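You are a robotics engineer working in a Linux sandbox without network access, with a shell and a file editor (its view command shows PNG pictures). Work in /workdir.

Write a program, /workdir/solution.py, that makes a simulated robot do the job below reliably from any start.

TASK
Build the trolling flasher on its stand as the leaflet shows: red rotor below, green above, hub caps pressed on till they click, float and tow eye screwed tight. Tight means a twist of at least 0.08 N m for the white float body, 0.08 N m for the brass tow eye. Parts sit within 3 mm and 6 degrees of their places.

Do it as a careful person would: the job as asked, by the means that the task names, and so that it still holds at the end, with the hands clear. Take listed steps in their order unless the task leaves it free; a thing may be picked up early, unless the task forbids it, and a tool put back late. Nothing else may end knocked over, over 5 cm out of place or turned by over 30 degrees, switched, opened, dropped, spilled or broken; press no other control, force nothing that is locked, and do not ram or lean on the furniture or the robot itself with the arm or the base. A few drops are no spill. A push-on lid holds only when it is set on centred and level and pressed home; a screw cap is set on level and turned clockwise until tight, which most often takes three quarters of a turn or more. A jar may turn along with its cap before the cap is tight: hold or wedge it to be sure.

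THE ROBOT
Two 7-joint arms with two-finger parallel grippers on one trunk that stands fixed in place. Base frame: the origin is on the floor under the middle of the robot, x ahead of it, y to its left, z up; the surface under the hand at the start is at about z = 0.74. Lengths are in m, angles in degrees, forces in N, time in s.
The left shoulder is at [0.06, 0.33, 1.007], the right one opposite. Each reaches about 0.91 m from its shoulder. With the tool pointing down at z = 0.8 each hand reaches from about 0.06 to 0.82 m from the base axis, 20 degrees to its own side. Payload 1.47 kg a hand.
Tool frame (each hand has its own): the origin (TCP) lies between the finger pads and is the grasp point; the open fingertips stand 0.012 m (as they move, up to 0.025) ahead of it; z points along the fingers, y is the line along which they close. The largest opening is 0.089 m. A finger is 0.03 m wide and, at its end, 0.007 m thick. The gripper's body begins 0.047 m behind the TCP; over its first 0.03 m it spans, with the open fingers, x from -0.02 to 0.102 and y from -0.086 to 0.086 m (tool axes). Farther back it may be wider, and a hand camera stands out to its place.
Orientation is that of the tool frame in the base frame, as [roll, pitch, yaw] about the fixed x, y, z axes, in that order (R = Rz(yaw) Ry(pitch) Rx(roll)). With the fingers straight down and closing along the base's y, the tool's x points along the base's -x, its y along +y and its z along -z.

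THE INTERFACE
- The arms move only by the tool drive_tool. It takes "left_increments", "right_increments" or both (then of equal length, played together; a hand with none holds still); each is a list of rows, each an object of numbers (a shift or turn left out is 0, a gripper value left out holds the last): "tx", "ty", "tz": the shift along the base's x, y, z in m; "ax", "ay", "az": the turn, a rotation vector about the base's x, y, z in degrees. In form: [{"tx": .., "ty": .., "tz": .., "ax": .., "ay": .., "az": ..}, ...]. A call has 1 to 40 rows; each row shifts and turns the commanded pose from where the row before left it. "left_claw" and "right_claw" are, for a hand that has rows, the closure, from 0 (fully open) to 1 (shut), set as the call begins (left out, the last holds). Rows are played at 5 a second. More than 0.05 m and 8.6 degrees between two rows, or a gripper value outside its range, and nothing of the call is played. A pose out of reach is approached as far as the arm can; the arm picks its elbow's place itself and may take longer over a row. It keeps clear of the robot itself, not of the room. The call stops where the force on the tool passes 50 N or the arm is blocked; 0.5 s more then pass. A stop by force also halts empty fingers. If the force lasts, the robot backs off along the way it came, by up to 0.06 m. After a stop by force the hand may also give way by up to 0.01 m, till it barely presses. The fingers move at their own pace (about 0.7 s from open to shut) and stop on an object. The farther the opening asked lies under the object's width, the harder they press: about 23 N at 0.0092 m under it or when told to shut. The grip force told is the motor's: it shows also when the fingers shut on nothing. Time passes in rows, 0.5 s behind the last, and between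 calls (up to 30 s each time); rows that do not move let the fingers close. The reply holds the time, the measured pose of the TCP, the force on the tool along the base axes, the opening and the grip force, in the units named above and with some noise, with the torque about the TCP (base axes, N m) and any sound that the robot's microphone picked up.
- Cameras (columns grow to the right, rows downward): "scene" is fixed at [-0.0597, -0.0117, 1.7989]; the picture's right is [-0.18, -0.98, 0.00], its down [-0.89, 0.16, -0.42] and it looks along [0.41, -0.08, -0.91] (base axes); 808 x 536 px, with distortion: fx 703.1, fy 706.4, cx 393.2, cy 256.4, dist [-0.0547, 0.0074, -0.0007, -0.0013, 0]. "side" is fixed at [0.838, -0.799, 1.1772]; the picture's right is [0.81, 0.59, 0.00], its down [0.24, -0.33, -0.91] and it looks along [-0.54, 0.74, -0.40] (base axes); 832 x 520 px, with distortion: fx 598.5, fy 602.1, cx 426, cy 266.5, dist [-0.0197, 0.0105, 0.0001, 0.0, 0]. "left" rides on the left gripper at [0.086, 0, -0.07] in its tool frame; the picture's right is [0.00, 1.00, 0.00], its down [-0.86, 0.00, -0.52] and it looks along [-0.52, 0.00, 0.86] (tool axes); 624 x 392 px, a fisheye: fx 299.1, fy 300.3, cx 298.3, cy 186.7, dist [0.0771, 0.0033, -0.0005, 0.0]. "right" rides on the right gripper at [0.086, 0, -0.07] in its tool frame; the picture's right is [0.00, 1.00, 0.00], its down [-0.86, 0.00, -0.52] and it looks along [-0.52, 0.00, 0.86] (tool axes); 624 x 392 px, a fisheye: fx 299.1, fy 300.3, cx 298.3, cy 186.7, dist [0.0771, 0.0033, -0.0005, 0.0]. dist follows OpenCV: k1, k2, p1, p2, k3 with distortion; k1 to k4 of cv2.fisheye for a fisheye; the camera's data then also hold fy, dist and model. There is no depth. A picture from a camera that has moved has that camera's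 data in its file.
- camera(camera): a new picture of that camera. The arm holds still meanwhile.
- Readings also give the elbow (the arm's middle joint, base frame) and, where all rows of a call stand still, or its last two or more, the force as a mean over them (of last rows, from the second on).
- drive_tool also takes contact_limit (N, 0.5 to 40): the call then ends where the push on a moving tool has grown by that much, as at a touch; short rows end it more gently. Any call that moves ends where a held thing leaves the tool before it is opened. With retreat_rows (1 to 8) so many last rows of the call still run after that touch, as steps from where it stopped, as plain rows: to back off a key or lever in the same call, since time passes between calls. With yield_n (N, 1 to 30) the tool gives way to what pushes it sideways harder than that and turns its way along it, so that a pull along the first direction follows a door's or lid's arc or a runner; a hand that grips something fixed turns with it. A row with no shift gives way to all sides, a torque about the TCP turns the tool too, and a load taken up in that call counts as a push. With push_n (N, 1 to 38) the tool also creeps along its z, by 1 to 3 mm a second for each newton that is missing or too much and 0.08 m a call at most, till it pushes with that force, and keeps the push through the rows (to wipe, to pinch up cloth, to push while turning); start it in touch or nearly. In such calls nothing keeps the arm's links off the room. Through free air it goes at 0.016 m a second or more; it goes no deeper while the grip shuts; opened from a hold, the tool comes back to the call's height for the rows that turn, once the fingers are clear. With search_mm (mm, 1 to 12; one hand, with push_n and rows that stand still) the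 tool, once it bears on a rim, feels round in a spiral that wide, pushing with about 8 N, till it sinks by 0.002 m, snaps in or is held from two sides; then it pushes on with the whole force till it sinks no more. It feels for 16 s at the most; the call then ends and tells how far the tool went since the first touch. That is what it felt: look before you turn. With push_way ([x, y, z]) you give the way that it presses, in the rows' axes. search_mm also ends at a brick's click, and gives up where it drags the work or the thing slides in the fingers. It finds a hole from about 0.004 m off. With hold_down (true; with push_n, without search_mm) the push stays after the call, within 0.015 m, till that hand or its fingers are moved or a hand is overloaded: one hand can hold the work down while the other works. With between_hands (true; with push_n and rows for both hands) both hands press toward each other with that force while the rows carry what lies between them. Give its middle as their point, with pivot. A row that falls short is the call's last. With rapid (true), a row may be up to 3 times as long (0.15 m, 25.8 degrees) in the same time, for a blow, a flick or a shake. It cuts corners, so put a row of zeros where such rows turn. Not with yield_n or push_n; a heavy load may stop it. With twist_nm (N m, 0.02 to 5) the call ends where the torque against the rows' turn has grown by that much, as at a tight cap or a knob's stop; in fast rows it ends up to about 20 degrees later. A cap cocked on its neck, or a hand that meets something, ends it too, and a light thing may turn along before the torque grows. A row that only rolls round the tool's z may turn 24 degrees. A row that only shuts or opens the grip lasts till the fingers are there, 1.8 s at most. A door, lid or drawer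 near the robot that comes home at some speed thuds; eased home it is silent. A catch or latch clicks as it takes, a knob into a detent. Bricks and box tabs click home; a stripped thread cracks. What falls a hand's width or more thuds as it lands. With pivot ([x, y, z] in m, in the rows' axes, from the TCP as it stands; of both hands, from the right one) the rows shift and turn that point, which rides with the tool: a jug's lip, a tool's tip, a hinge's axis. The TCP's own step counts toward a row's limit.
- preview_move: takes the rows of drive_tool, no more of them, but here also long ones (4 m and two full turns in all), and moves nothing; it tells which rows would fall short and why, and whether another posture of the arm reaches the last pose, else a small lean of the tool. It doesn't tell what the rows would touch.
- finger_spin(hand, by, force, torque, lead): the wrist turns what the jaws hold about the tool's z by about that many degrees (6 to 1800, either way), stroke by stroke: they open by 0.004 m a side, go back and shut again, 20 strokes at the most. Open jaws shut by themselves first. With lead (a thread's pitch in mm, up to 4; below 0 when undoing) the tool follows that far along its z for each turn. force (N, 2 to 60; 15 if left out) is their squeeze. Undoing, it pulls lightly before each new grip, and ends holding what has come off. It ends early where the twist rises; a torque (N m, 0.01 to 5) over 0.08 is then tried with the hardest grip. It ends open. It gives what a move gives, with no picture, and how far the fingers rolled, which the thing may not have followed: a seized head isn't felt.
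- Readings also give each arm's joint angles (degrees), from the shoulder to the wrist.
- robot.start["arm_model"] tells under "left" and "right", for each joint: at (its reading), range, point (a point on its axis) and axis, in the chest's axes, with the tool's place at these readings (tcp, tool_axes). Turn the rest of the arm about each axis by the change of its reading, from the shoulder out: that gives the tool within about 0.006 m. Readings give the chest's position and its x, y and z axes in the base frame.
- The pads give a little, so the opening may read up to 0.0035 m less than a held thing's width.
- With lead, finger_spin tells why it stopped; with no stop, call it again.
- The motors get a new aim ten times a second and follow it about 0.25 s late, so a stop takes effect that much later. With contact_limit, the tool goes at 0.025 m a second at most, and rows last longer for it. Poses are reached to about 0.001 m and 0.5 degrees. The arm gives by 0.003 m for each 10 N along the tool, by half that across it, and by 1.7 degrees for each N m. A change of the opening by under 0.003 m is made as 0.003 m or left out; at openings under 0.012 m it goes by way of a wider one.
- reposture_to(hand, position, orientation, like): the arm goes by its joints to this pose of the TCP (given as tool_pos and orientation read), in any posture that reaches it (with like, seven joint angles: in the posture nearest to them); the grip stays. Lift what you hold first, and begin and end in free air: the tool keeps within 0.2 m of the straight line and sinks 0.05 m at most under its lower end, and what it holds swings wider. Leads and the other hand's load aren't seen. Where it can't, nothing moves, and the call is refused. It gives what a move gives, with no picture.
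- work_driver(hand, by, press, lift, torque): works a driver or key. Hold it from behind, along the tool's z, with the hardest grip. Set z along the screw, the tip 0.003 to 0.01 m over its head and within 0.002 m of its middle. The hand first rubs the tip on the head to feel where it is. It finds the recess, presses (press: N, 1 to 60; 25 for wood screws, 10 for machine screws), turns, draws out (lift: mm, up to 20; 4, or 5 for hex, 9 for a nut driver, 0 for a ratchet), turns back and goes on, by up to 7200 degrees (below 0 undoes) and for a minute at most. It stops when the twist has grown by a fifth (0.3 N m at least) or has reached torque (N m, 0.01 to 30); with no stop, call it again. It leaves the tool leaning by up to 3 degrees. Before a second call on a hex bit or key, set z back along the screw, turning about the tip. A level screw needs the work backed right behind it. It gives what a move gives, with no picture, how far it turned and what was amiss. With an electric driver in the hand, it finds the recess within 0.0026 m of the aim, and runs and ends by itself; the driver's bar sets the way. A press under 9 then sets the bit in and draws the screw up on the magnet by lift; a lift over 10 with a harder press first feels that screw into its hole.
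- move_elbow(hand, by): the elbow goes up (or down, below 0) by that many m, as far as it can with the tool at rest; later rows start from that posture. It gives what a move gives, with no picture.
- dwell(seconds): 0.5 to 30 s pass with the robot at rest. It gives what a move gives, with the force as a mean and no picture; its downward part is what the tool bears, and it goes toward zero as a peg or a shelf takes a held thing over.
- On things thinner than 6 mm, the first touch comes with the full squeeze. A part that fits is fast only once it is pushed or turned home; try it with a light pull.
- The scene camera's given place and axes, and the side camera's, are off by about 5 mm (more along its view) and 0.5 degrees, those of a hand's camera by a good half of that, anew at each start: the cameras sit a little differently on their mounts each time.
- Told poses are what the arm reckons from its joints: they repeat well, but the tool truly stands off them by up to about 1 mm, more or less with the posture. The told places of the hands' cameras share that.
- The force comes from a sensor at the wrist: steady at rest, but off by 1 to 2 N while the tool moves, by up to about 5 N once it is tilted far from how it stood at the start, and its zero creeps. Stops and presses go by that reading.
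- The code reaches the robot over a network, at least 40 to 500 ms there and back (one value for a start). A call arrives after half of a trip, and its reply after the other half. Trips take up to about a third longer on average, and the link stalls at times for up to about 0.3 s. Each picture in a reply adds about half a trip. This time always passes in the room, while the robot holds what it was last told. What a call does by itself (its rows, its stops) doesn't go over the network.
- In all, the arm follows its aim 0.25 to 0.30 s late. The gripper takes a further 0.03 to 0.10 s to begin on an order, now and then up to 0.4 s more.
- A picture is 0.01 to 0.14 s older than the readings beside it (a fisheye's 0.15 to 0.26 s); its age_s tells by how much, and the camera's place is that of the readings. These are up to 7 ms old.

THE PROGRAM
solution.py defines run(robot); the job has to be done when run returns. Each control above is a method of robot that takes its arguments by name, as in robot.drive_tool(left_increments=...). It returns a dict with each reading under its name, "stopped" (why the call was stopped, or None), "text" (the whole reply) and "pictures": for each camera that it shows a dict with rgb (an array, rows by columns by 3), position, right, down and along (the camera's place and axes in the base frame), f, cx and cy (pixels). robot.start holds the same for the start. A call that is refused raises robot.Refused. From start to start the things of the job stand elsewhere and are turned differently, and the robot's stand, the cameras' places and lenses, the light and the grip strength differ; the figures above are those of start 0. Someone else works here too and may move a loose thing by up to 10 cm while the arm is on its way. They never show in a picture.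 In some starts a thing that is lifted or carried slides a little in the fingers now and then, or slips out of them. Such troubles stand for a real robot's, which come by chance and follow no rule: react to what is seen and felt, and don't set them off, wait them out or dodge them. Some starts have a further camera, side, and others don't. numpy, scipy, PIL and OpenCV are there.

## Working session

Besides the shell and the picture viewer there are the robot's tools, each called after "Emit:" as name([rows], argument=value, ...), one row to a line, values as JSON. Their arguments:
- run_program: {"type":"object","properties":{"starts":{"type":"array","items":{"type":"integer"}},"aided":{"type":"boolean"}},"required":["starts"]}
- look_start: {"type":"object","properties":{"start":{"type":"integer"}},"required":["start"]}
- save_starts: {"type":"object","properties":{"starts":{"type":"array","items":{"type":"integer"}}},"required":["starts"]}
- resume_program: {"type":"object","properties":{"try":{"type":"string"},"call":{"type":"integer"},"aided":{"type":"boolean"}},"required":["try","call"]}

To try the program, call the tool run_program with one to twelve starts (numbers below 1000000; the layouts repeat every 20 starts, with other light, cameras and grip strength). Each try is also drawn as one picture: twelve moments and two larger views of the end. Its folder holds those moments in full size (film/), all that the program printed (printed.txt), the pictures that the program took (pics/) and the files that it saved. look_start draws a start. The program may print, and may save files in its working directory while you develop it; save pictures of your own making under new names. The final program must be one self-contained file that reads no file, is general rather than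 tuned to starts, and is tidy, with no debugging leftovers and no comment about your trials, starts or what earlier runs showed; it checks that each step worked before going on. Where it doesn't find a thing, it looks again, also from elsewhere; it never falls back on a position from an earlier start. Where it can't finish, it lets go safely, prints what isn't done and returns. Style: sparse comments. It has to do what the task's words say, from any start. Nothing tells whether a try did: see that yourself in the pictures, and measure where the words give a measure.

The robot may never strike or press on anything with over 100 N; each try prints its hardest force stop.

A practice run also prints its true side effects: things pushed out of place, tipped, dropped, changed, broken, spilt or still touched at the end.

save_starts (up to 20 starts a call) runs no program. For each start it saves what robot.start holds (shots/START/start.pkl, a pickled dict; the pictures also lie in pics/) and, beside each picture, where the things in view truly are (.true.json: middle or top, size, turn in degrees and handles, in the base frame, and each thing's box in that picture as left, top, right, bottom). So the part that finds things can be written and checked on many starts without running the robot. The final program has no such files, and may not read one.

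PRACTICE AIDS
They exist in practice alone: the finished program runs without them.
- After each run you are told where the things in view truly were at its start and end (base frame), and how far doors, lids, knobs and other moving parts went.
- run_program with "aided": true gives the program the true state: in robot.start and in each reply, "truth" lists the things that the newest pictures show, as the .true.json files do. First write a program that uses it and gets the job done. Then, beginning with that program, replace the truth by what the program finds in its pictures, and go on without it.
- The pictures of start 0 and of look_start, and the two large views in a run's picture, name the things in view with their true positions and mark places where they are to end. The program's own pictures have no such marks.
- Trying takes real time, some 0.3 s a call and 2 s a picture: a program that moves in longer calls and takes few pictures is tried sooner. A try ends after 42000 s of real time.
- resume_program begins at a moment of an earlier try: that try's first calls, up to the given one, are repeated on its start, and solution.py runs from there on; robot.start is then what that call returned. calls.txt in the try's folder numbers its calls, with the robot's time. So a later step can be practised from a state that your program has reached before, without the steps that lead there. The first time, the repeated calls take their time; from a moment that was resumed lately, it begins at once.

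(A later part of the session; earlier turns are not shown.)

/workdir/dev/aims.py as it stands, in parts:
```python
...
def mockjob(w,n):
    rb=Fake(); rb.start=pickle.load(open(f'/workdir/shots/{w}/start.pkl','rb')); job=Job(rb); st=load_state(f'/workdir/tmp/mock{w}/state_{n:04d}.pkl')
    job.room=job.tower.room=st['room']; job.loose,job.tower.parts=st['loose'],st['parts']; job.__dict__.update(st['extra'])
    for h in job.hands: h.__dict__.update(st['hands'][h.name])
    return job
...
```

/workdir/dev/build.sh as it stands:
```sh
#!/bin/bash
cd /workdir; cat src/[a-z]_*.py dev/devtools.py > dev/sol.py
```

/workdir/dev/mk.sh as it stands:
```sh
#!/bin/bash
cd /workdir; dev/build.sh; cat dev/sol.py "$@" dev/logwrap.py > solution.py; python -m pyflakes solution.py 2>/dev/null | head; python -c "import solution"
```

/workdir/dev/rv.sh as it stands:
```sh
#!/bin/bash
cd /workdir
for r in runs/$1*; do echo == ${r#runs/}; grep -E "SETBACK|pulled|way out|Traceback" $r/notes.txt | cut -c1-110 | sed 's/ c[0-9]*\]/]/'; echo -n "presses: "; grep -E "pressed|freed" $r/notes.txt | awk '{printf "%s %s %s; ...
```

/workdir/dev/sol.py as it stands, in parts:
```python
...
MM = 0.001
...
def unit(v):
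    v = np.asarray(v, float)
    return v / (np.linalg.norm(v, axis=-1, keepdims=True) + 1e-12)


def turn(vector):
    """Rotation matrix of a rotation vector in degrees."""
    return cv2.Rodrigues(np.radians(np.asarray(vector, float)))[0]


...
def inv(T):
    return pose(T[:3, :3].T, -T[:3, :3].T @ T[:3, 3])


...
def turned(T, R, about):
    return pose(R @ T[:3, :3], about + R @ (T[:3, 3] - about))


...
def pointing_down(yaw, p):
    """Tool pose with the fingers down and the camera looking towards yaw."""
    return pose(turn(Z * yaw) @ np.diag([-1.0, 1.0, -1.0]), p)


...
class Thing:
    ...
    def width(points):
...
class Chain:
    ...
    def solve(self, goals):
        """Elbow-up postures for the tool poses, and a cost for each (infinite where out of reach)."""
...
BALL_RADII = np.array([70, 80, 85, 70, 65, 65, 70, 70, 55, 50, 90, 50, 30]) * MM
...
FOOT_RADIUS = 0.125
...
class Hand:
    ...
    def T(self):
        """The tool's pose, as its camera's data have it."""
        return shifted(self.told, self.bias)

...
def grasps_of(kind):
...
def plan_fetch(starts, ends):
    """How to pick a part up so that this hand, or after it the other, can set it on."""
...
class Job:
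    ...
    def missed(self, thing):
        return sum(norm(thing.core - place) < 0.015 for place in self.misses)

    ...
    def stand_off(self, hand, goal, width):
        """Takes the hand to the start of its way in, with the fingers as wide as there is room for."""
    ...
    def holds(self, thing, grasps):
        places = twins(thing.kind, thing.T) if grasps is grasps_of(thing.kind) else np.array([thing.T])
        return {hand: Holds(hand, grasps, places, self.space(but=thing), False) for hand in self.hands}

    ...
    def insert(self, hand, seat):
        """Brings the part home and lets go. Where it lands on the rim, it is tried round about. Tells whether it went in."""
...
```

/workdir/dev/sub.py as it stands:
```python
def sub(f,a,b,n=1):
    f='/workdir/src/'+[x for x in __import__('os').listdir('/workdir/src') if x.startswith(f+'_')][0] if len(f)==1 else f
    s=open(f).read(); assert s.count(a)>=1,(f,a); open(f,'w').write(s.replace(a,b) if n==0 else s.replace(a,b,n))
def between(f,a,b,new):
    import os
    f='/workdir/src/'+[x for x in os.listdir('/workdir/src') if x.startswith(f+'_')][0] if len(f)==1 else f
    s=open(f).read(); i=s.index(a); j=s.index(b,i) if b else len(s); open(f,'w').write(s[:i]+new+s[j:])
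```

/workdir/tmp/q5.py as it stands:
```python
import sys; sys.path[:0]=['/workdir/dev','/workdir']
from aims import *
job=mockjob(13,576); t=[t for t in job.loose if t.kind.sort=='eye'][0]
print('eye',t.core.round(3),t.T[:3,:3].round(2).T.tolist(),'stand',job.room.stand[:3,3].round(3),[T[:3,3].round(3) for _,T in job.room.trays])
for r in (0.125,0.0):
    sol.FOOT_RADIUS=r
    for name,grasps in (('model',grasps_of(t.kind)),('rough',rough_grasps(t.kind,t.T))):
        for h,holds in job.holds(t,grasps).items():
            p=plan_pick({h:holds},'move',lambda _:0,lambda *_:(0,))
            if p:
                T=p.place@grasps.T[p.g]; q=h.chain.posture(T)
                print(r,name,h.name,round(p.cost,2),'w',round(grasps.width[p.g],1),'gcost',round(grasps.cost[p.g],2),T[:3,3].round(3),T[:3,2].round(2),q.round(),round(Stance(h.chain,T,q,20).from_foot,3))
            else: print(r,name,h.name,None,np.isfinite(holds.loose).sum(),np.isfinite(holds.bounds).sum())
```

```bash
cd /workdir; export OMP_NUM_THREADS=1; cat > tmp/q6.py <<'E'
import sys; sys.path[:0]=['/workdir/dev','/workdir']
from aims import *
job=mockjob(13,576); h=job.hands[1]; print(h.chain.range.tolist())
for x in (0.2,0.23,0.26,0.29,0.32):
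  for lean in (0,10,20,30):
    d=unit([x-0.06,0.054,0]); T=pointing_down(0,[x,-0.276,0.765]); T=turned(T,turn(np.cross(d,-Z)*lean*-1),T[:3,3]); T2=turned(pointing_down(0,[x,-0.276,0.765]),turn(np.cross(d,-Z)*lean),T[:3,3])
    for S in (T,T2)[:1+(lean>0)]:
        q,c=h.chain.solve(S[None]); print(x,S[:3,2].round(2),q[0].round(),c.round(1),end=' | ')
    print()
E
python tmp/q6.py
```

```text
[[-175.0, 175.0], [-116.0, 118.0], [-175.0, 175.0], [-3.0, 181.0], [-175.0, 175.0], [-95.0, 178.0], [-175.0, 175.0]]
0.2 [ 0.  0. -1.] [  21. -104.    0.  181.    0.   83. -159.] [inf] | 
0.2 [ 0.16  0.06 -0.98] [  21. -116.    0.  181.    0.  105. -159.] [inf] | 0.2 [-0.16 -0.06 -0.98] [  21.  -35.   -0.  181.    0.   40. -159.] [inf] | 
0.2 [ 0.32  0.12 -0.94] [  21. -116.   -0.  181.   -0.  114. -159.] [inf] | 0.2 [-0.32 -0.12 -0.94] [  21.  -20.   -0.  175.    0.   45. -159.] [inf] | 
0.2 [ 0.47  0.18 -0.87] [  22. -116.    0.  181.   -0.  123. -159.] [inf] | 0.2 [-0.47 -0.18 -0.87] [  21.   -9.   -0.  167.    0.   52. -159.] [1.2] | 
0.23 [ 0.  0. -1.] [  18.  -40.    0.  181.    0.   32. -162.] [inf] | 
0.23 [ 0.17  0.05 -0.98] [  18. -116.    0.  181.    0.   94. -162.] [inf] | 0.23 [-0.17 -0.05 -0.98] [  18.  -24.   -0.  178.    0.   36. -162.] [inf] | 
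0.23 [ 0.33  0.1  -0.94] [  18. -116.   -0.  181.   -0.  102. -162.] [inf] | 0.23 [-0.33 -0.1  -0.94] [  18.  -14.   -0.  170.    0.   44. -162.] [1.6] | 
0.23 [ 0.48  0.15 -0.87] [  18. -116.    0.  181.   -0.  112. -162.] [inf] | 0.23 [-0.48 -0.15 -0.87] [  18.   -4.   -0.  161.    0.   53. -162.] [1.1] | 
0.26 [ 0.  0. -1.] [  15.  -25.   -0.  181.    0.   24. -165.] [inf] | 
0.26 [ 0.17  0.05 -0.98] [  15.  -42.    0.  181.   -0.   20. -165.] [inf] | 0.26 [-0.17 -0.05 -0.98] [  15.  -17.   -0.  173.    0.   34. -165.] [inf] | 
0.26 [ 0.33  0.09 -0.94] [  15. -116.    0.  181.    0.   90. -165.] [inf] | 0.26 [-0.33 -0.09 -0.94] [  15.   -8.   -0.  164.    0.   44. -165.] [1.4] | 
0.26 [ 0.48  0.13 -0.87] [  15. -116.   -0.  181.   -0.   98. -165.] [inf] | 0.26 [-0.48 -0.13 -0.87] [  15.    1.    0.  156.    0.   54. -165.] [1.2] | 
0.29 [ 0.  0. -1.] [  13.  -17.   -0.  176.    0.   21. -167.] [inf] | 
0.29 [ 0.17  0.04 -0.98] [  13.  -22.    0.  181.   -0.    8. -167.] [inf] | 0.29 [-0.17 -0.04 -0.98] [  13.  -11.   -0.  167.    0.   33. -167.] [inf] | 
0.29 [ 0.33  0.08 -0.94] [  13.  -32.    0.  181.   -0.   -2. -167.] [inf] | 0.29 [-0.33 -0.08 -0.94] [  13.   -3.   -0.  159.    0.   45. -167.] [inf] | 
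0.29 [ 0.49  0.11 -0.87] [  13. -116.   -0.  181.   -0.   85. -167.] [inf] | 0.29 [-0.49 -0.11 -0.87] [  13.    5.    0.  150.    0.   55. -167.] [inf] | 
0.32 [ 0.  0. -1.] [  12.  -11.   -0.  170.    0.   21. -168.] [inf] | 
0.32 [ 0.17  0.04 -0.98] [  12.  -14.   -0.  178.    0.    6. -168.] [inf] | 0.32 [-0.17 -0.04 -0.98] [  12.   -5.   -0.  162.    0.   34. -168.] [inf] | 
0.32 [ 0.33  0.07 -0.94] [  12.  -11.    0.  181.    0.  -14. -168.] [inf] | 0.32 [-0.33 -0.07 -0.94] [  12.    2.    0.  153.    0.   46. -168.] [inf] | 
0.32 [ 0.49  0.1  -0.87] [  12.    3.    0.  181.    0.  -42. -168.] [inf] | 0.32 [-0.49 -0.1  -0.87] [  12.    9.    0.  144.    0.   57. -168.] [inf] | 
```

```bash
cd /workdir; export OMP_NUM_THREADS=1; cat > tmp/ed.py <<'E'
import sys; sys.path.insert(0,'/workdir/dev')
from sub import sub,between
sub('h',"FOOT_RADIUS = 0.125\n","FOOT_RADII = np.array([75, 95, 120, 125]) * MM\n")
sub('i',"self.from_foot = (cdist(self.balls, chain.other_foot).min(1) - BALL_RADII).min() - FOOT_RADIUS","self.from_foot = (cdist(self.balls, chain.other_foot) - BALL_RADII[:, None] - FOOT_RADII).min()")
sub('j',"""    for yaw in range(0, 360, 10):
        R = (inv(T) @ pointing_down(yaw, Z))[:3, :3]
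""","""    for family, (yaw, lean) in enumerate(itertools.product(range(0, 360, 10), (0, -22, 22))):
        R = (inv(T) @ pointing_down(yaw, Z))[:3, :3] @ turn(Y * lean)
""")
sub('j',"8 * askew + 5 / (rim + 0.5) + lever / 10, False, yaw))","8 * askew + 5 / (rim + 0.5) + lever / 10 + abs(lean) / 30, False, family))")
E
python tmp/ed.py; dev/build.sh; sed -i 's/for r in (0.125,0.0):/for r in (0.125,):/; s/^    sol.FOOT_RADIUS=r/    t0=time.process_time()/; s/^            if p:/            print(round(time.process_time()-t0,1),end=" ")\n            if p:/' tmp/q5.py; python tmp/q5.py; awk 'length>130' src/j_plan.py
```

```text
eye [ 0.263 -0.276  0.745] [[-0.92, -0.39, 0.01], [-0.06, 0.16, 0.98], [-0.39, 0.91, -0.17]] stand [ 0.454 -0.001  0.74 ] [array([0.39 , 0.242, 0.74 ]), array([ 0.391, -0.299,  0.74 ])]
1.0 0.125 model left None 2785 0
1.0 0.125 model right None 6155 0
1.1 0.125 rough left 3.63 w 26.0 gcost 1.2 [ 0.252 -0.271  0.766] [ 0. -0. -1.] [72. 45. -0. 86. -0. 49. 52.] 0.024
1.3 0.125 rough right 3.71 w 31.6 gcost 2.8 [ 0.26  -0.279  0.77 ] [-0.37 -0.07 -0.93] [ 13.  -8.  -0. 163.   2.  47.   2.] 0.449
```

```bash
cd /workdir; export OMP_NUM_THREADS=1; (for w in 13 1; do REFUSE=0.15 SEED=1 python dev/mock.py $w; done > tmp/o1.txt 2>&1 &) ; (for w in 10 0; do REFUSE=0.15 SEED=1 FOOT=0.16 python dev/mock.py $w; done > tmp/o2.txt 2>&1); sleep 20; cat tmp/o1.txt tmp/o2.txt | cut -c1-150
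```

```text
start 13 The flasher is built.
  sim 1028 calls 683 pics 143 twists [0.27, 0.35] cpu 116
[164 t214 c30] SETBACK Setback the red vane had to be moved into the open
[599 t860 c109] SETBACK Setback the eye had to be moved into the open
start 1 The flasher is built.
  sim 1032 calls 671 pics 143 twists [0.27, 0.35] cpu 124
[518 t766 c93] SETBACK Setback the green cap had to be moved into the open
[595 t880 c115] SETBACK Setback the eye had to be moved into the open
start 10   SHORT 452 left
  SHORT 459 left
  SHORT 460 left
  SHORT 477 left
  SHORT 487 left
  SHORT 497 left
  SHORT 501 left
  SHORT 505 left
  SHORT 520 left
  SHORT 527 left
  SHORT 528 left
  SHORT 544 left
  SHORT 552 left
  SHORT 553 left
  SHORT 555 left
  SHORT 556 left
  SHORT 557 left
  SHORT 560 left
  SHORT 576 left
  SHORT 583 left
  SHORT 584 left
  SHORT 602 left
  SHORT 609 left
  SHORT 610 left
  SHORT 612 left
  SHORT 613 left
  SHORT 614 left
  SHORT 617 left
  SHORT 633 left
  SHORT 640 left
  SHORT 641 left
  SHORT 643 left
  SHORT 644 left
  SHORT 645 left
  SHORT 648 left
  SHORT 665 left
  SHORT 672 left
  SHORT 673 left
  SHORT 676 left
  SHORT 680 left
  SHORT 696 left
  SHORT 703 left
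  SHORT 704 left
  SHORT 706 left
  SHORT 707 left
  SHORT 708 left
  SHORT 711 left
Not done: green cap, bead, eye (the left hand has no free way)
  sim 1176 calls 715 pics 126 twists [0.27] cpu 114
[461 t672 c80] SETBACK Blocked the left hand has no free way
[507 t759 c86] SETBACK Blocked the left hand has no free way
[529 t797 c90] SETBACK Blocked the left hand has no free way
[562 t864 c94] SETBACK Blocked the left hand has no free way
[585 t905 c98] SETBACK Blocked the left hand has no free way
[619 t974 c102] SETBACK Blocked the left hand has no free way
[650 t1038 c107] SETBACK Blocked the left hand has no free way
[682 t1107 c111] SETBACK Blocked the left hand has no free way
[713 t1171 c116] SETBACK Blocked the left hand has no free way
start 0   SHORT 469 left
  SHORT 470 left
  SHORT 475 left
  SHORT 476 left
  SHORT 484 left
  SHORT 485 left
  SHORT 487 left
  SHORT 488 left
The flasher is built.
  sim 1011 calls 654 pics 139 twists [0.27, 0.35] cpu 126
[480 t722 c84] SETBACK Blocked the left hand has no free way
```

```bash
cd /workdir; export OMP_NUM_THREADS=1; grep -n -A16 "def pick" src/l_job.py; grep -n -A24 "def fetch" src/l_job.py
```

```text
351:    def pick(self, thing, views, plan):
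352-        """Takes hold of a part as planned."""
353-        kind, (_, hand, grasps, g, place, purpose) = thing.kind, plan
354-        goal = place @ grasps.T[g]
355-        note('plan', plan[0], hand.name, 'width', grasps.width[g], 'q', grasps.cost[g], 'lean', angle(goal[:3, 2], -Z), purpose, 'model' if grasps is grasps_of(kind) else 'rough')
356-        hand.tried.append(goal)
357-        self.stand_off(hand, goal, grasps.width[g])
358-        self.misses.append(thing.core)
359-        T = self.last_look(hand, thing, views)
360-        self.grasp(hand, kind, grasps, g, T @ inv(thing.T) @ goal, self.bodies(thing) + [(kind.shape, T)], purpose == 'move')
361-        self.loose.remove(thing)
362-        self.since = self.setbacks
363-        return hand
364-
365-    def lift(self, hand):
366-        """Raises the held part off what it lies on, or off the rod."""
367-        low = apply(hand.T @ hand.grip, hand.held.shape.vertices)[:, 2].min()
375:    def fetch(self):
376-        """Picks up the next part. One that is hemmed in is first moved into the open."""
377-        kind, ends, hemmed = self.tower.wanted, self.ends(), []
378-        for thing in self.likely(kind):
379-            views = self.examine(thing, kind)
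380-            if thing.kind is kind:
381-                plan = plan_fetch(self.holds(thing, grasps_of(kind)), ends)
382-                if plan:
383-                    return self.lift(self.pick(thing, views, plan))
384-                note('no plan')
385-                hemmed.append((thing, views))
386-        for rough, (thing, views) in itertools.product((False, True), hemmed):
387-            grasps = rough_grasps(kind, thing.T) if rough else grasps_of(kind)
388-            plan = plan_pick(self.holds(thing, grasps), 'move', lambda _: 0, lambda *_: (0,))
389-            if plan:
390-                hand = self.pick(thing, views, plan)
391-                self.lift(hand)
392-                self.put_down(hand)
393-                raise Setback(f'the {kind.name} had to be moved into the open')
394-        raise Lost(f'there is no {kind.name} to be had')
395-
396-    def put_down(self, hand):
397-        """Lays the held part where there is room, upright if the grip allows."""
398-        kind, space = hand.held, self.space()
399-        spots, ups = space.open_spots(), [*(kind.ups or [Z]), -hand.grip[2, :3]]
```

```bash
cd /workdir; export OMP_NUM_THREADS=1; cat > tmp/ed.py <<'E'
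import sys; sys.path.insert(0,'/workdir/dev')
from sub import sub,between
sub('l',"""        self.stand_off(hand, goal, grasps.width[g])
        self.misses.append(thing.core)
""","""        self.misses.append(thing.core)
        self.stand_off(hand, goal, grasps.width[g])
""")
sub('l',"One that is hemmed in is first moved into the open.","One that is hemmed in, or has been missed again and again, is first moved into the open.")
sub('l',"plan = plan_fetch(self.holds(thing, grasps_of(kind)), ends)\n                if plan:\n                    return","plan = self.missed(thing) % 4 < 3 and plan_fetch(self.holds(thing, grasps_of(kind)), ends)\n                if plan:\n                    return")
E
python tmp/ed.py; dev/build.sh; (for w in 6; do REFUSE=0.15 SEED=3 SLIP=0.02 MOVE=0.005 SLIDE=0.03 FOOT=0.14 python dev/mock.py $w; done > tmp/o1.txt 2>&1 &) ; (for w in 10; do REFUSE=0.15 SEED=1 FOOT=0.16 python dev/mock.py $w; done > tmp/o2.txt 2>&1); sleep 45; cat tmp/o1.txt tmp/o2.txt | grep -v "SHORT" | cut -c1-150
```

```text
  scatter 0 red vane [0.477 0.377 0.772] 20
start 6   scatter 106 bead [0.266 0.164 0.746] 0
  slide 106 red vane
  slide 113 red vane
  scatter 155 red vane [ 0.375 -0.054  0.771] 74
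  scatter 202 float [ 0.34  -0.072  0.768] 98
  scatter 227 float [ 0.321 -0.07   0.768] 98
  slide 258 red vane
  slide 337 float
  scatter 445 eye [ 0.329 -0.098  0.745] 103
  scatter 459 eye [ 0.263 -0.111  0.745] 103
  scatter 472 green vane [ 0.332 -0.099  0.767] 74
  slide 494 green vane
  scatter 669 eye [ 0.251 -0.141  0.745] 103
  scatter 691 eye [ 0.349 -0.05   0.769] 0
  scatter 698 eye [0.311 0.037 0.757] 103
The flasher is built.
  sim 1229 calls 785 pics 164 twists [0.27, 0.34] cpu 147
[111 t163 c22] SETBACK Setback the red vane has slid in the fingers
[118 t173 c23] SETBACK Setback the red vane cannot be handed over as it is held
[156 t223 c31] SETBACK Lost the red vane slipped out of the fingers
[166 t239 c35] SETBACK Lost the red vane has been moved
[300 t422 c55] SETBACK Lost the float is not where it was
[324 t465 c67] SETBACK Setback the float had to be moved into the open
[473 t725 c91] SETBACK Lost the green vane slipped out of the fingers
[697 t1054 c134] SETBACK Lost the eye is not where it was
[704 t1063 c137] SETBACK Lost the eye is not where it was
The flasher is built.
  sim 1060 calls 678 pics 138 twists [0.27, 0.35] cpu 118
[461 t672 c77] SETBACK Blocked the left hand has no free way
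[507 t759 c84] SETBACK Blocked the left hand has no free way
[529 t797 c89] SETBACK Blocked the left hand has no free way
[548 t826 c94] SETBACK Setback the green cap had to be moved into the open
```

```bash
cd /workdir; cp -r src tmp/src_c15; echo "019_start120 620" > tmp/resume.txt; printf '\nFOOT_RADII[:] = 0\n_stop = Job.accept\n\n\ndef _accept(self, T, D):\n    if _stop(self, T, D):\n        raise SystemError("accepted")\n\n\nJob.accept = _accept\n' > tmp/nofoot.py; dev/mk.sh tmp/nofoot.py; sed -n 618,624p runs/019_start120/calls.txt | cut -c1-150
```

```text
618 1057.7 s drive_tool
619 1058.9 s drive_tool
620 1059.9 s drive_tool
621 1064.3 s reposture_to
622 1065.5 s drive_tool
623 1072.4 s drive_tool
624 1080.4 s drive_tool
```

Emit:
resume_program(try="019_start120", call=620)

```text
start 120: the program ran to its end; ended at 1227 s after 67 calls; force stops 0; side effects: none; picture: runs/020_start120/film.png
truly, at the start (base frame, m): rigging stand middle [0.43, -0.062, 0.756], turned -123.0 degrees; yellow keel weight middle [0.36, 0.11, 0.797], turned -90.0 degrees; pink spacer bead middle [0.465, 0.258, 0.758], turned 100.0 degrees; pink spacer bead middle [0.315, 0.073, 0.758], turned -103.0 degrees; pink spacer bead middle [0.267, -0.313, 0.746], turned -74.0 degrees; red rotor hub middle [0.266, 0.24, 0.762], turned 7.0 degrees; red leaf vane middle [0.435, 0.364, 0.751], turned 10.0 degrees; red leaf vane middle [0.457, 0.221, 0.766], turned 0.0 degrees; red leaf vane middle [0.457, 0.159, 0.766], turned 0.0 degrees; red leaf vane middle [0.457, 0.097, 0.766], turned 0.0 degrees; green rotor hub middle [0.25, -0.373, 0.752], turned 136.0 degrees; green leaf vane middle [0.462, -0.251, 0.766], turned 0.0 degrees; green leaf vane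 middle [0.421, -0.487, 0.751], turned -180.0 degrees; green leaf vane middle [0.32, -0.426, 0.762], turned -116.0 degrees; green leaf vane middle [0.534, -0.437, 0.752], turned 0.0 degrees; red hub cap middle [0.34, 0.204, 0.757], turned -90.0 degrees
truly, at the end (base frame, m): rigging stand middle [0.371, -0.064, 0.756], turned -124.0 degrees; yellow keel weight middle [0.371, -0.064, 0.799], turned 54.0 degrees; pink spacer bead middle [0.371, -0.064, 0.887], turned 76.0 degrees; pink spacer bead middle [0.314, 0.073, 0.758], turned -104.0 degrees; pink spacer bead middle [0.371, -0.064, 0.794], turned -90.0 degrees; red rotor hub middle [0.371, -0.064, 0.812], turned 59.0 degrees; red leaf vane middle [0.417, -0.092, 0.814], turned -31.0 degrees; red leaf vane middle [0.325, -0.037, 0.814], turned 149.0 degrees; red leaf vane middle [0.343, -0.11, 0.814], turned -121.0 degrees; red leaf vane middle [0.399, -0.018, 0.814], turned 59.0 degrees; green rotor hub middle [0.371, -0.064, 0.905], turned 148.0 degrees; green leaf vane middle [0.416, -0.094, 0.906], turned -33.0 degrees; green leaf vane middle [0.4, -0.019, 0.906], turned 57.0 degrees; green leaf vane middle [0.342, -0.109, 0.907], turned -123.0 degrees; green leaf vane middle [0.326, -0.035, 0.907], turned 147.0 degrees; red hub cap middle [0.371, -0.064, 0.83], turned 121.0 degrees
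  File "solution.py", line 2859, in run
    _run(_Logged(robot))
    ~~~~^^^^^^^^^^^^^^^^
  File "solution.py", line 2698, in run
    resumed(Job, robot).build()
    ~~~~~~~~~~~~~~~~~~~~~~~~~^^
  File "solution.py", line 2681, in build
    self.advance()
    ~~~~~~~~~~~~^^
  File "solution.py", line 2652, in advance
    return self.hand_over(hand) if seat is None else self.set_on(hand, seat)
                                                     ~~~~~~~~~~~^^^^^^^^^^^^
  File "solution.py", line 2485, in set_on
    if T is None or not self.accept(T, D):
                        ~~~~~~~~~~~^^^^^^
  File "solution.py", line 2807, in _accept
    raise SystemError("accepted")
SystemError: accepted

cpu 10 calls 67 MB 247
```

```bash
cd /workdir; cut -c1-170 runs/020_start120/notes.txt | head -70
```

```text
[1 t1061 c4] ======== step 14 green vane ['right']
[1 t1061 c4] hand over 2.19 width 12 q 1.31 at [ 0.31 -0.3 0.8 ]
[3 t1067 c5] reposture refused 0.25 [ -1.8 -30.8 0. 154.7 0.8 41.1 -2.5] [ 81.24 13.74 -1.87 98.98 -43.79 47.83 -79.56]
[5 t1074 c5] replan left
[5 t1074 c5] reposture refused 0.33 [ 11.2 -20. 6.8 140.9 -6.4 42.5 -24.8] [ 81.24 13.74 -1.87 98.98 -43.79 47.83 -79.56]
[7 t1082 c5] replan left
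[7 t1082 c5] reposture refused 0.33 [ 21.5 -9.1 16.3 127.1 -16.3 43.9 -44.3] [ 81.24 13.74 -1.87 98.98 -43.79 47.83 -79.56]
[9 t1088 c5] replan left
[9 t1088 c5] reposture refused 0.5 [ 28. -1.5 23.4 117.4 -24.6 45.7 -56.4] [ 85.2 9.99 -1.44 109.19 -48.97 46.29 -69.42]
[11 t1095 c5] replan left
[11 t1095 c5] reposture refused 1 [ 36.8 5.1 31.5 113. -39.1 46.9 -61.3] [ 83.03 21.66 -3.57 110.41 -59.96 35.56 -56.92]
[13 t1102 c5] balk left [ 0.27 -0.25 0.92] [ 0.26 -0.25 0.91]
[14 t1108 c5] replan left
[14 t1108 c5] by way of the park left
[15 t1111 c6] reposture refused 0.25 [ -8.2 -31.9 -0.6 150.2 2.7 46.6 -10.6] [ 81.24 13.74 -1.87 98.98 -43.79 47.83 -79.56]
[17 t1119 c6] replan left
[17 t1119 c6] reposture refused 0.33 [ 5. -21. 7.3 138. -4.5 46.2 -31.3] [ 81.24 13.74 -1.87 98.98 -43.79 47.83 -79.56]
[19 t1127 c6] replan left
[19 t1127 c6] reposture refused 0.33 [ 16.2 -9.8 17.6 125. -14.1 46.3 -49.5] [ 80.99 16.88 -2.52 103.7 -49.02 41.76 -72.36]
[21 t1134 c6] replan left
[21 t1134 c6] reposture refused 0.5 [ 23. -1.3 25.5 118.4 -25. 44.4 -57.5] [ 80.99 16.88 -2.52 103.7 -49.02 41.76 -72.36]
[23 t1140 c6] replan left
[23 t1140 c6] reposture refused 1 [ 32.1 8.8 32.4 110.9 -40.9 44.5 -62.8] [ 80.99 20.65 -3.31 106. -54.17 37.36 -65.7 ]
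[25 t1148 c6] balk left [ 0.28 -0.27 0.94] [ 0.28 -0.27 0.94]
[26 t1155 c6] replan left
[26 t1155 c6] roundabout left 3
[29 t1160 c6] glide off [-5.67 40.86 21.26] [-2.9 -2.1 1. ]
[30 t1161 c6] glide off [-5.47 41.16 21.56] [-2.9 -1.9 1.2]
[30 t1161 c6] balk left [ 0.26 -0.24 0.89] [ 0.27 -0.28 0.87]
[30 t1161 c6] replan left
[30 t1161 c7] roundabout left 3
[31 t1164 c7] glide off [ 0.7 0.5 -101.3] [-2.8 -2.1 1.1]
[32 t1165 c7] glide off [ 0.5 0.4 -101.7] [-2.8 -2.1 1.1]
[32 t1165 c7] balk left [ 0.26 -0.24 0.97] [ 0.26 -0.24 1.07]
[32 t1165 c7] replan left
[32 t1165 c7] roundabout left 3
[34 t1169 c7] reposture refused 0.33 [ 70.7 7.8 24.1 142. -26.8 15.8 -81.9] [ 81.27 27.49 -4.68 106.8 -62.28 32.3 -55.52]
[36 t1174 c7] replan left
[36 t1174 c7] roundabout left 3
[37 t1175 c7] reposture refused 0.5 [ 69.4 -0.4 19.2 145.5 -31.4 18.8 -78.3] [ 83.14 8.5 15.59 124.88 -47.15 40.15 -24.64]
[39 t1178 c7] replan left
[39 t1178 c7] roundabout left 2
[39 t1178 c7] reposture refused 1 [ 72.6 4.3 21.2 134.9 -39.6 29.8 -51.3] [ 75.21 31.88 4.72 105.22 -45.01 60.08 -25.58]
[41 t1182 c7] balk left [ 0.13 -0.18 0.85] [ 0.15 -0.18 0.84]
[42 t1186 c7] replan left
[42 t1186 c7] SETBACK Blocked the left hand has no free way
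[45 t1193 c8] ======== step 14 green vane ['right']
[45 t1193 c8] hand over 2.19 width 12 q 1.31 at [ 0.41 -0.3 0.85]
[50 t1201 c8] grip right [-0.13 0.31 -2.49] [ 0.72 0.87 -0.59] judge 0.88 0.64 opening 1.3
[52 t1206 c8] at grasp [-0.23 -0.51 0.21] [-3.1 -1.7 1.5] gape 4.5
[53 t1207 c8] shut 12.0 of 12 [-2.9 -1.7 1. ] 27.8
[55 t1210 c8] ======== step 14 green vane ['left']
[61 t1218 c9] sight [ 0.4 -0.07 0.53] [-0. -0.05 -0.11] apart [0.68 0.74 0.58] 0.95 0.66
[61 t1218 c9] grip left [-0. -0.16 -0.14] [-0.23 0.77 -0.47] judge 0.89 0.72 opening 12.0
[62 t1221 c9] before descent [-0.01 0.06 14.12] entry 10.0 lean 20.7 0.2
[63 t1224 c9] down [ 0.28 -0.63 0.42] [-1.5 -0.1 3.7]
[67 t1226 c9] on tower green vane [-0.36 -0.38 0.37] [ 0.05 0. -0.17] 0.81 0.69
[67 t1226 c10] Traceback (most recent call last):
  File "solution.py", line 2859, in run
    _run(_Logged(robot))
    ~~~~^^^^^^^^^^^^^^^^
  File "solution.py", line 2698, in run
    resumed(Job, robot).build()
    ~~~~~~~~~~~~~~~~~~~~~~~~~^^
  File "solution.py", line 2681, in build
    self.advance()
    ~~~~~~~~~~~~^^
  File "solution.py", line 2652, in advance
    return self.hand_over(hand) if seat is None else self.set_on(hand, seat)
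                                                     ~~~~~~~~~~~^^^^^^^^^^^^
```

```bash
cd /workdir; rm -f tmp/resume.txt; dev/mk.sh; grep -c "_accept" solution.py; diff -r src tmp/src_c15 && echo same
```

```text
0
same
```

Emit:
run_program(starts=[128,129,130,133,134,140])

```text
start 128: the program ran to its end; ended at 1140 s after 705 calls; force stops 0; side effects: none; picture: runs/021_start128/film.png
truly, at the start (base frame, m): rigging stand middle [0.447, 0.083, 0.756], turned 87.0 degrees; yellow keel weight middle [0.46, 0.31, 0.797], turned -90.0 degrees; pink spacer bead middle [0.496, 0.36, 0.758], turned -113.0 degrees; pink spacer bead middle [0.412, 0.186, 0.746], turned 147.0 degrees; pink spacer bead middle [0.344, -0.058, 0.746], turned 134.0 degrees; red rotor hub middle [0.39, 0.547, 0.758], turned 53.0 degrees; red leaf vane middle [0.355, 0.411, 0.752], turned -140.0 degrees; red leaf vane middle [0.556, 0.421, 0.766], turned 0.0 degrees; red leaf vane middle [0.54, 0.304, 0.771], turned 161.0 degrees; red leaf vane middle [0.558, 0.204, 0.75], turned -38.0 degrees; green rotor hub middle [0.359, -0.29, 0.759], turned 145.0 degrees; green leaf vane middle [0.54, -0.043, 0.762], turned 121.0 degrees; green leaf vane middle [0.521, -0.282, 0.761], turned -138.0 degrees; green leaf vane middle [0.557, -0.181, 0.766], turned 0.0 degrees; green leaf vane middle [0.346, -0.192, 0.75], turned 88.0 degrees; red hub cap middle [0.44, 0.404, 0.757], turned -90.0 degrees
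truly, at the end (base frame, m): rigging stand middle [0.447, 0.083, 0.756], turned 87.0 degrees; yellow keel weight middle [0.447, 0.083, 0.799], turned -95.0 degrees; pink spacer bead middle [0.447, 0.083, 0.934], turned 89.0 degrees; pink spacer bead middle [0.447, 0.083, 0.794], turned -28.0 degrees; pink spacer bead middle [0.447, 0.083, 0.887], turned 18.0 degrees; red rotor hub middle [0.447, 0.083, 0.812], turned 175.0 degrees; red leaf vane middle [0.442, 0.029, 0.814], turned -96.0 degrees; red leaf vane middle [0.501, 0.077, 0.814], turned -6.0 degrees; red leaf vane middle [0.453, 0.136, 0.814], turned 84.0 degrees; red leaf vane middle [0.394, 0.088, 0.814], turned 174.0 degrees; green rotor hub middle [0.448, 0.083, 0.905], turned 86.0 degrees; green leaf vane middle [0.452, 0.136, 0.906], turned 86.0 degrees; green leaf vane middle [0.394, 0.087, 0.907], turned 176.0 degrees; green leaf vane middle [0.444, 0.03, 0.906], turned -94.0 degrees; green leaf vane middle [0.501, 0.079, 0.906], turned -4.0 degrees; red hub cap middle [0.447, 0.083, 0.83], turned -158.0 degrees
The flasher is built.
cpu 123 calls 705 MB 334

start 129: the program ran to its end; ended at 1153 s after 689 calls; force stops 0; side effects: none; picture: runs/021_start129/film.png
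truly, at the start (base frame, m): rigging stand middle [0.492, 0.014, 0.756], turned 173.0 degrees; yellow keel weight middle [0.476, 0.148, 0.746], turned -14.0 degrees; pink spacer bead middle [0.578, 0.482, 0.746], turned 91.0 degrees; pink spacer bead middle [0.46, 0.146, 0.746], turned 72.0 degrees; pink spacer bead middle [0.464, -0.129, 0.758], turned -136.0 degrees; red rotor hub middle [0.442, 0.501, 0.752], turned 91.0 degrees; red leaf vane middle [0.427, 0.374, 0.752], turned -113.0 degrees; red leaf vane middle [0.606, 0.371, 0.766], turned 0.0 degrees; red leaf vane middle [0.407, 0.225, 0.752], turned 175.0 degrees; red leaf vane middle [0.606, 0.247, 0.766], turned 0.0 degrees; green rotor hub middle [0.446, -0.323, 0.764], turned 156.0 degrees; green leaf vane middle [0.607, -0.107, 0.766], turned 0.0 degrees; green leaf vane middle [0.607, -0.169, 0.766], turned 0.0 degrees; green leaf vane middle [0.607, -0.231, 0.766], turned 0.0 degrees; green leaf vane middle [0.564, -0.28, 0.765], turned 178.0 degrees; red hub cap middle [0.49, 0.354, 0.757], turned -90.0 degrees
truly, at the end (base frame, m): rigging stand middle [0.492, 0.014, 0.756], turned 173.0 degrees; yellow keel weight middle [0.492, 0.014, 0.799], turned -9.0 degrees; pink spacer bead middle [0.492, 0.014, 0.794], turned -98.0 degrees; pink spacer bead middle [0.492, 0.015, 0.934], turned -117.0 degrees; red rotor hub middle [0.493, 0.014, 0.812], turned -105.0 degrees; red leaf vane middle [0.441, 0.027, 0.814], turned 166.0 degrees; red leaf vane middle [0.506, 0.065, 0.814], turned 75.0 degrees; red leaf vane middle [0.479, -0.038, 0.814], turned -104.0 degrees; red leaf vane middle [0.544, 0.0, 0.814], turned -15.0 degrees; green rotor hub middle [0.492, 0.015, 0.905], turned -100.0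 degrees; green leaf vane middle [0.483, -0.038, 0.906], turned -100.0 degrees; green leaf vane middle [0.439, 0.024, 0.906], turned 170.0 degrees; green leaf vane middle [0.545, 0.006, 0.907], turned -10.0 degrees; green leaf vane middle [0.5, 0.068, 0.906], turned 82.0 degrees; red hub cap middle [0.493, 0.014, 0.83], turned 135.0 degrees; green hub cap middle [0.492, 0.015, 0.922], turned -136.0 degrees
The flasher is built.
cpu 132 calls 689 MB 359

start 130: the program ran to its end; ended at 1023 s after 617 calls; force stops 0; side effects: none; picture: runs/021_start130/film.png
truly, at the start (base frame, m): rigging stand middle [0.342, 0.011, 0.756], turned 180.0 degrees; yellow keel weight middle [0.419, 0.103, 0.783], turned 12.0 degrees; pink spacer bead middle [0.29, 0.252, 0.758], turned -171.0 degrees; pink spacer bead middle [0.336, 0.195, 0.758], turned -163.0 degrees; pink spacer bead middle [0.31, -0.155, 0.758], turned -90.0 degrees; red rotor hub middle [0.385, 0.399, 0.764], turned 43.0 degrees; red leaf vane middle [0.503, 0.477, 0.753], turned 26.0 degrees; red leaf vane middle [0.471, 0.309, 0.766], turned -6.0 degrees; red leaf vane middle [0.465, 0.247, 0.766], turned -6.0 degrees; red leaf vane middle [0.458, 0.185, 0.766], turned -6.0 degrees; green rotor hub middle [0.289, -0.39, 0.761], turned -77.0 degrees; green leaf vane middle [0.457, -0.157, 0.766], turned 0.0 degrees; green leaf vane middle [0.457, -0.219, 0.766], turned 0.0 degrees; green leaf vane middle [0.457, -0.281, 0.766], turned 0.0 degrees; green leaf vane middle [0.457, -0.343, 0.766], turned 0.0 degrees; red hub cap middle [0.353, 0.304, 0.757], turned -96.0 degrees
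truly, at the end (base frame, m): rigging stand middle [0.342, 0.011, 0.756], turned 180.0 degrees; yellow keel weight middle [0.342, 0.011, 0.799], turned -2.0 degrees; pink spacer bead middle [0.342, 0.011, 0.887], turned -163.0 degrees; pink spacer bead middle [0.342, 0.012, 0.934], turned -157.0 degrees; pink spacer bead middle [0.343, 0.012, 0.794], turned 65.0 degrees; red rotor hub middle [0.342, 0.011, 0.812], turned -94.0 degrees; red leaf vane middle [0.34, -0.042, 0.814], turned -93.0 degrees; red leaf vane middle [0.396, 0.007, 0.814], turned -4.0 degrees; red leaf vane middle [0.289, 0.015, 0.814], turned 175.0 degrees; red leaf vane middle [0.346, 0.065, 0.814], turned 86.0 degrees; green rotor hub middle [0.342, 0.012, 0.905], turned 77.0 degrees; green leaf vane middle [0.354, 0.064, 0.906], turned 78.0 degrees; green leaf vane middle [0.33, -0.041, 0.906], turned -104.0 degrees; green leaf vane middle [0.29, 0.024, 0.906], turned 167.0 degrees; green leaf vane middle [0.395, -0.001, 0.906], turned -13.0 degrees; red hub cap middle [0.342, 0.011, 0.83], turned -118.0 degrees
The flasher is built.
cpu 123 calls 617 MB 359

start 133: the program ran to its end; ended at 807 s after 458 calls; force stops 0; side effects: none; picture: runs/021_start133/film.png
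truly, at the start (base frame, m): rigging stand middle [0.455, -0.002, 0.756], turned -90.0 degrees; yellow keel weight middle [0.353, 0.078, 0.783], turned -49.0 degrees; pink spacer bead middle [0.424, 0.39, 0.746], turned 8.0 degrees; pink spacer bead middle [0.31, 0.145, 0.758], turned -90.0 degrees; pink spacer bead middle [0.31, -0.205, 0.758], turned -90.0 degrees; red rotor hub middle [0.267, 0.211, 0.762], turned -12.0 degrees; red leaf vane middle [0.457, 0.333, 0.766], turned 0.0 degrees; red leaf vane middle [0.457, 0.271, 0.766], turned 0.0 degrees; red leaf vane middle [0.457, 0.209, 0.766], turned 0.0 degrees; red leaf vane middle [0.458, 0.101, 0.75], turned -3.0 degrees; green rotor hub middle [0.256, -0.441, 0.759], turned 45.0 degrees; green leaf vane middle [0.457, -0.207, 0.766], turned 0.0 degrees; green leaf vane middle [0.457, -0.269, 0.766], turned 0.0 degrees; green leaf vane middle [0.508, -0.365, 0.765], turned -175.0 degrees; green leaf vane middle [0.343, -0.4, 0.762], turned -89.0 degrees; red hub cap middle [0.34, 0.254, 0.757], turned -90.0 degrees
truly, at the end (base frame, m): rigging stand middle [0.455, -0.002, 0.756], turned -90.0 degrees; yellow keel weight middle [0.455, -0.003, 0.799], turned -89.0 degrees; pink spacer bead middle [0.297, 0.159, 0.758], turned -92.0 degrees; pink spacer bead middle [0.31, -0.205, 0.758], turned -90.0 degrees; red rotor hub middle [0.454, -0.003, 0.812], turned 0.0 degrees; red leaf vane middle [0.507, -0.004, 0.814], turned -1.0 degrees; red leaf vane middle [0.4, -0.003, 0.814], turned 180.0 degrees; red leaf vane middle [0.454, 0.051, 0.814], turned 90.0 degrees; red leaf vane middle [0.476, 0.065, 0.75], turned -14.0 degrees; green rotor hub middle [0.256, -0.441, 0.759], turned 45.0 degrees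; green leaf vane middle [0.457, -0.207, 0.766], turned 0.0 degrees; green leaf vane middle [0.457, -0.269, 0.766], turned 0.0 degrees; green leaf vane middle [0.508, -0.365, 0.765], turned -175.0 degrees; green leaf vane middle [0.343, -0.4, 0.762], turned -89.0 degrees; red hub cap middle [0.333, 0.265, 0.757], turned -93.0 degrees; green hub cap middle [0.34, -0.314, 0.757], turned -90.0 degrees
Not done: red vane, red cap, float, bead, green hub, green vane, green vane, green vane, green vane, green cap, bead, eye (there is no red vane to be had)
cpu 290 calls 458 MB 295

start 134: the program ran to its end; ended at 1282 s after 733 calls; force stops 0; side effects: none; picture: runs/021_start134/film.png
truly, at the start (base frame, m): rigging stand middle [0.548, 0.025, 0.756], turned 163.0 degrees; yellow keel weight middle [0.49, 0.136, 0.783], turned 146.0 degrees; pink spacer bead middle [0.466, 0.433, 0.746], turned 142.0 degrees; pink spacer bead middle [0.447, 0.105, 0.746], turned -55.0 degrees; pink spacer bead middle [0.389, -0.14, 0.758], turned -5.0 degrees; red rotor hub middle [0.362, 0.35, 0.761], turned -76.0 degrees; red leaf vane middle [0.558, 0.474, 0.75], turned 96.0 degrees; red leaf vane middle [0.556, 0.321, 0.766], turned 0.0 degrees; red leaf vane middle [0.361, 0.243, 0.75], turned 63.0 degrees; red leaf vane middle [0.557, 0.197, 0.766], turned 0.0 degrees; green rotor hub middle [0.356, -0.365, 0.759], turned -158.0 degrees; green leaf vane middle [0.544, -0.151, 0.766], turned 5.0 degrees; green leaf vane middle [0.55, -0.213, 0.766], turned 5.0 degrees; green leaf vane middle [0.324, -0.283, 0.75], turned -173.0 degrees; green leaf vane middle [0.543, -0.331, 0.765], turned -97.0 degrees; red hub cap middle [0.44, 0.304, 0.757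], turned -90.0 degrees
truly, at the end (base frame, m): rigging stand middle [0.548, 0.025, 0.756], turned 163.0 degrees; yellow keel weight middle [0.549, 0.024, 0.799], turned 161.0 degrees; pink spacer bead middle [0.548, 0.024, 0.794], turned 18.0 degrees; pink spacer bead middle [0.549, 0.024, 0.934], turned -118.0 degrees; red rotor hub middle [0.549, 0.025, 0.812], turned -19.0 degrees; red leaf vane middle [0.498, 0.042, 0.814], turned 161.0 degrees; red leaf vane middle [0.599, 0.007, 0.814], turned -20.0 degrees; red leaf vane middle [0.531, -0.026, 0.814], turned -109.0 degrees; red leaf vane middle [0.567, 0.075, 0.814], turned 70.0 degrees; green rotor hub middle [0.549, 0.024, 0.905], turned 160.0 degrees; green leaf vane middle [0.53, -0.026, 0.906], turned -111.0 degrees; green leaf vane middle [0.499, 0.044, 0.906], turned 159.0 degrees; green leaf vane middle [0.599, 0.005, 0.906], turned -21.0 degrees; green leaf vane middle [0.568, 0.075, 0.906], turned 69.0 degrees; red hub cap middle [0.549, 0.025, 0.83], turned 20.0 degrees; green hub cap middle [0.549, 0.024, 0.922], turned -85.0 degrees
The flasher is built.
cpu 151 calls 733 MB 368

start 140: the program ran to its end; ended at 1154 s after 683 calls; force stops 0; side effects: none; picture: runs/021_start140/film.png
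truly, at the start (base frame, m): rigging stand middle [0.43, -0.062, 0.756], turned -123.0 degrees; yellow keel weight middle [0.36, 0.11, 0.797], turned -90.0 degrees; pink spacer bead middle [0.465, 0.258, 0.758], turned 100.0 degrees; pink spacer bead middle [0.315, 0.073, 0.758], turned -104.0 degrees; pink spacer bead middle [0.267, -0.313, 0.746], turned -74.0 degrees; red rotor hub middle [0.266, 0.24, 0.762], turned 7.0 degrees; red leaf vane middle [0.435, 0.364, 0.751], turned 10.0 degrees; red leaf vane middle [0.457, 0.221, 0.766], turned 0.0 degrees; red leaf vane middle [0.457, 0.159, 0.766], turned 0.0 degrees; red leaf vane middle [0.457, 0.097, 0.766], turned 0.0 degrees; green rotor hub middle [0.25, -0.373, 0.752], turned 136.0 degrees; green leaf vane middle [0.461, -0.251, 0.766], turned 0.0 degrees; green leaf vane middle [0.421, -0.487, 0.751], turned -180.0 degrees; green leaf vane middle [0.32, -0.426, 0.762], turned -116.0 degrees; green leaf vane middle [0.534, -0.437, 0.752], turned 0.0 degrees; red hub cap middle [0.34, 0.204, 0.757], turned -90.0 degrees
truly, at the end (base frame, m): rigging stand middle [0.43, -0.062, 0.756], turned -123.0 degrees; yellow keel weight middle [0.43, -0.062, 0.799], turned 56.0 degrees; pink spacer bead middle [0.43, -0.063, 0.934], turned 79.0 degrees; pink spacer bead middle [0.43, -0.062, 0.887], turned -83.0 degrees; red rotor hub middle [0.43, -0.062, 0.812], turned 52.0 degrees; red leaf vane middle [0.472, -0.094, 0.814], turned -37.0 degrees; red leaf vane middle [0.462, -0.02, 0.814], turned 52.0 degrees; red leaf vane middle [0.396, -0.104, 0.814], turned -129.0 degrees; red leaf vane middle [0.387, -0.029, 0.814], turned 142.0 degrees; green rotor hub middle [0.43, -0.063, 0.905], turned 147.0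 degrees; green leaf vane middle [0.475, -0.092, 0.907], turned -33.0 degrees; green leaf vane middle [0.402, -0.108, 0.906], turned -121.0 degrees; green leaf vane middle [0.46, -0.018, 0.907], turned 56.0 degrees; green leaf vane middle [0.385, -0.034, 0.906], turned 147.0 degrees; red hub cap middle [0.43, -0.062, 0.83], turned 121.0 degrees; green hub cap middle [0.43, -0.063, 0.922], turned -16.0 degrees
The flasher is built.
cpu 135 calls 683 MB 337
```

```bash
cd /workdir; dev/rv.sh 021 2>&1 | cut -c1-200 | head -100
```

```text
== 021_start128
[296 t431] pulled 90.0 -2.6
[514 t795] SETBACK Setback the green vane had to be moved into the open
[648 t1012] pulled 90.0 -3.7
presses: pressed 22 snap; freed 1.2 ; pressed 22 snap; 
twists: 0.02 0.32 0.27 
downs per descent: 1 1 1 1 1 1 1 2 1 1 1 1 1 1 1 1 1 1
== 021_start129
[259 t402] pulled 90.0 -2.3
[443 t706] SETBACK Setback the green vane has slid in the fingers
[448 t718] SETBACK Setback the green vane cannot be handed over as it is held
[569 t918] SETBACK Lost the fingers missed the eye
[637 t1032] pulled 90.0 -3.9
presses: pressed 22 snap; pressed 22 snap; 
twists: 0.03 0.44 0.53 
downs per descent: 1 1 1 1 1 1 1 1 1 1 3 1 1 1 1 1 1 1
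== 021_start130
[269 t407] pulled 90.0 -2.4
[562 t898] pulled 90.0 -3.5
presses: freed 1.3 ; pressed 22 snap; freed 0.28 ; pressed 22 snap; 
twists: 0.03 0.18 0.3 
downs per descent: 1 1 1 1 1 1 1 1 1 1 1 1 1 1 1 1 1 1
== 021_start133
[192 t281] SETBACK Lost the fingers missed the red vane
[235 t358] SETBACK Lost the fingers missed the red vane
[268 t413] SETBACK Lost there is no red vane to be had
[299 t476] SETBACK Lost there is no red vane to be had
[330 t539] SETBACK Lost there is no red vane to be had
[362 t603] SETBACK Lost there is no red vane to be had
[393 t659] SETBACK Lost there is no red vane to be had
[424 t719] SETBACK Lost there is no red vane to be had
[455 t788] SETBACK Lost there is no red vane to be had
presses: 
twists: 
downs per descent: 1 1 1 1 1 1
== 021_start134
[151 t236] SETBACK Lost the red vane slipped out of the fingers
[332 t539] pulled 90.0 -2.4
[548 t912] SETBACK Setback the green vane had to be moved into the open
[676 t1143] pulled 90.0 -3.8
presses: pressed 22 ; pressed 31 snap; pressed 22 snap; 
twists: 0.03 0.19 0.25 
downs per descent: 1 1 1 1 1 1 1 2 1 1 1 1 1 1 1 1 1 1
== 021_start140
[291 t457] pulled 90.0 -2.7
[630 t1028] pulled 90.0 -3.5
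presses: freed 1.69 ; pressed 22 ; pressed 31 snap; freed 1.25 ; pressed 22 snap; 
twists: 0.01 0.5 0.49 
downs per descent: 1 1 1 1 1 1 1 1 1 1 1 1 1 1 1 1 1 1
```

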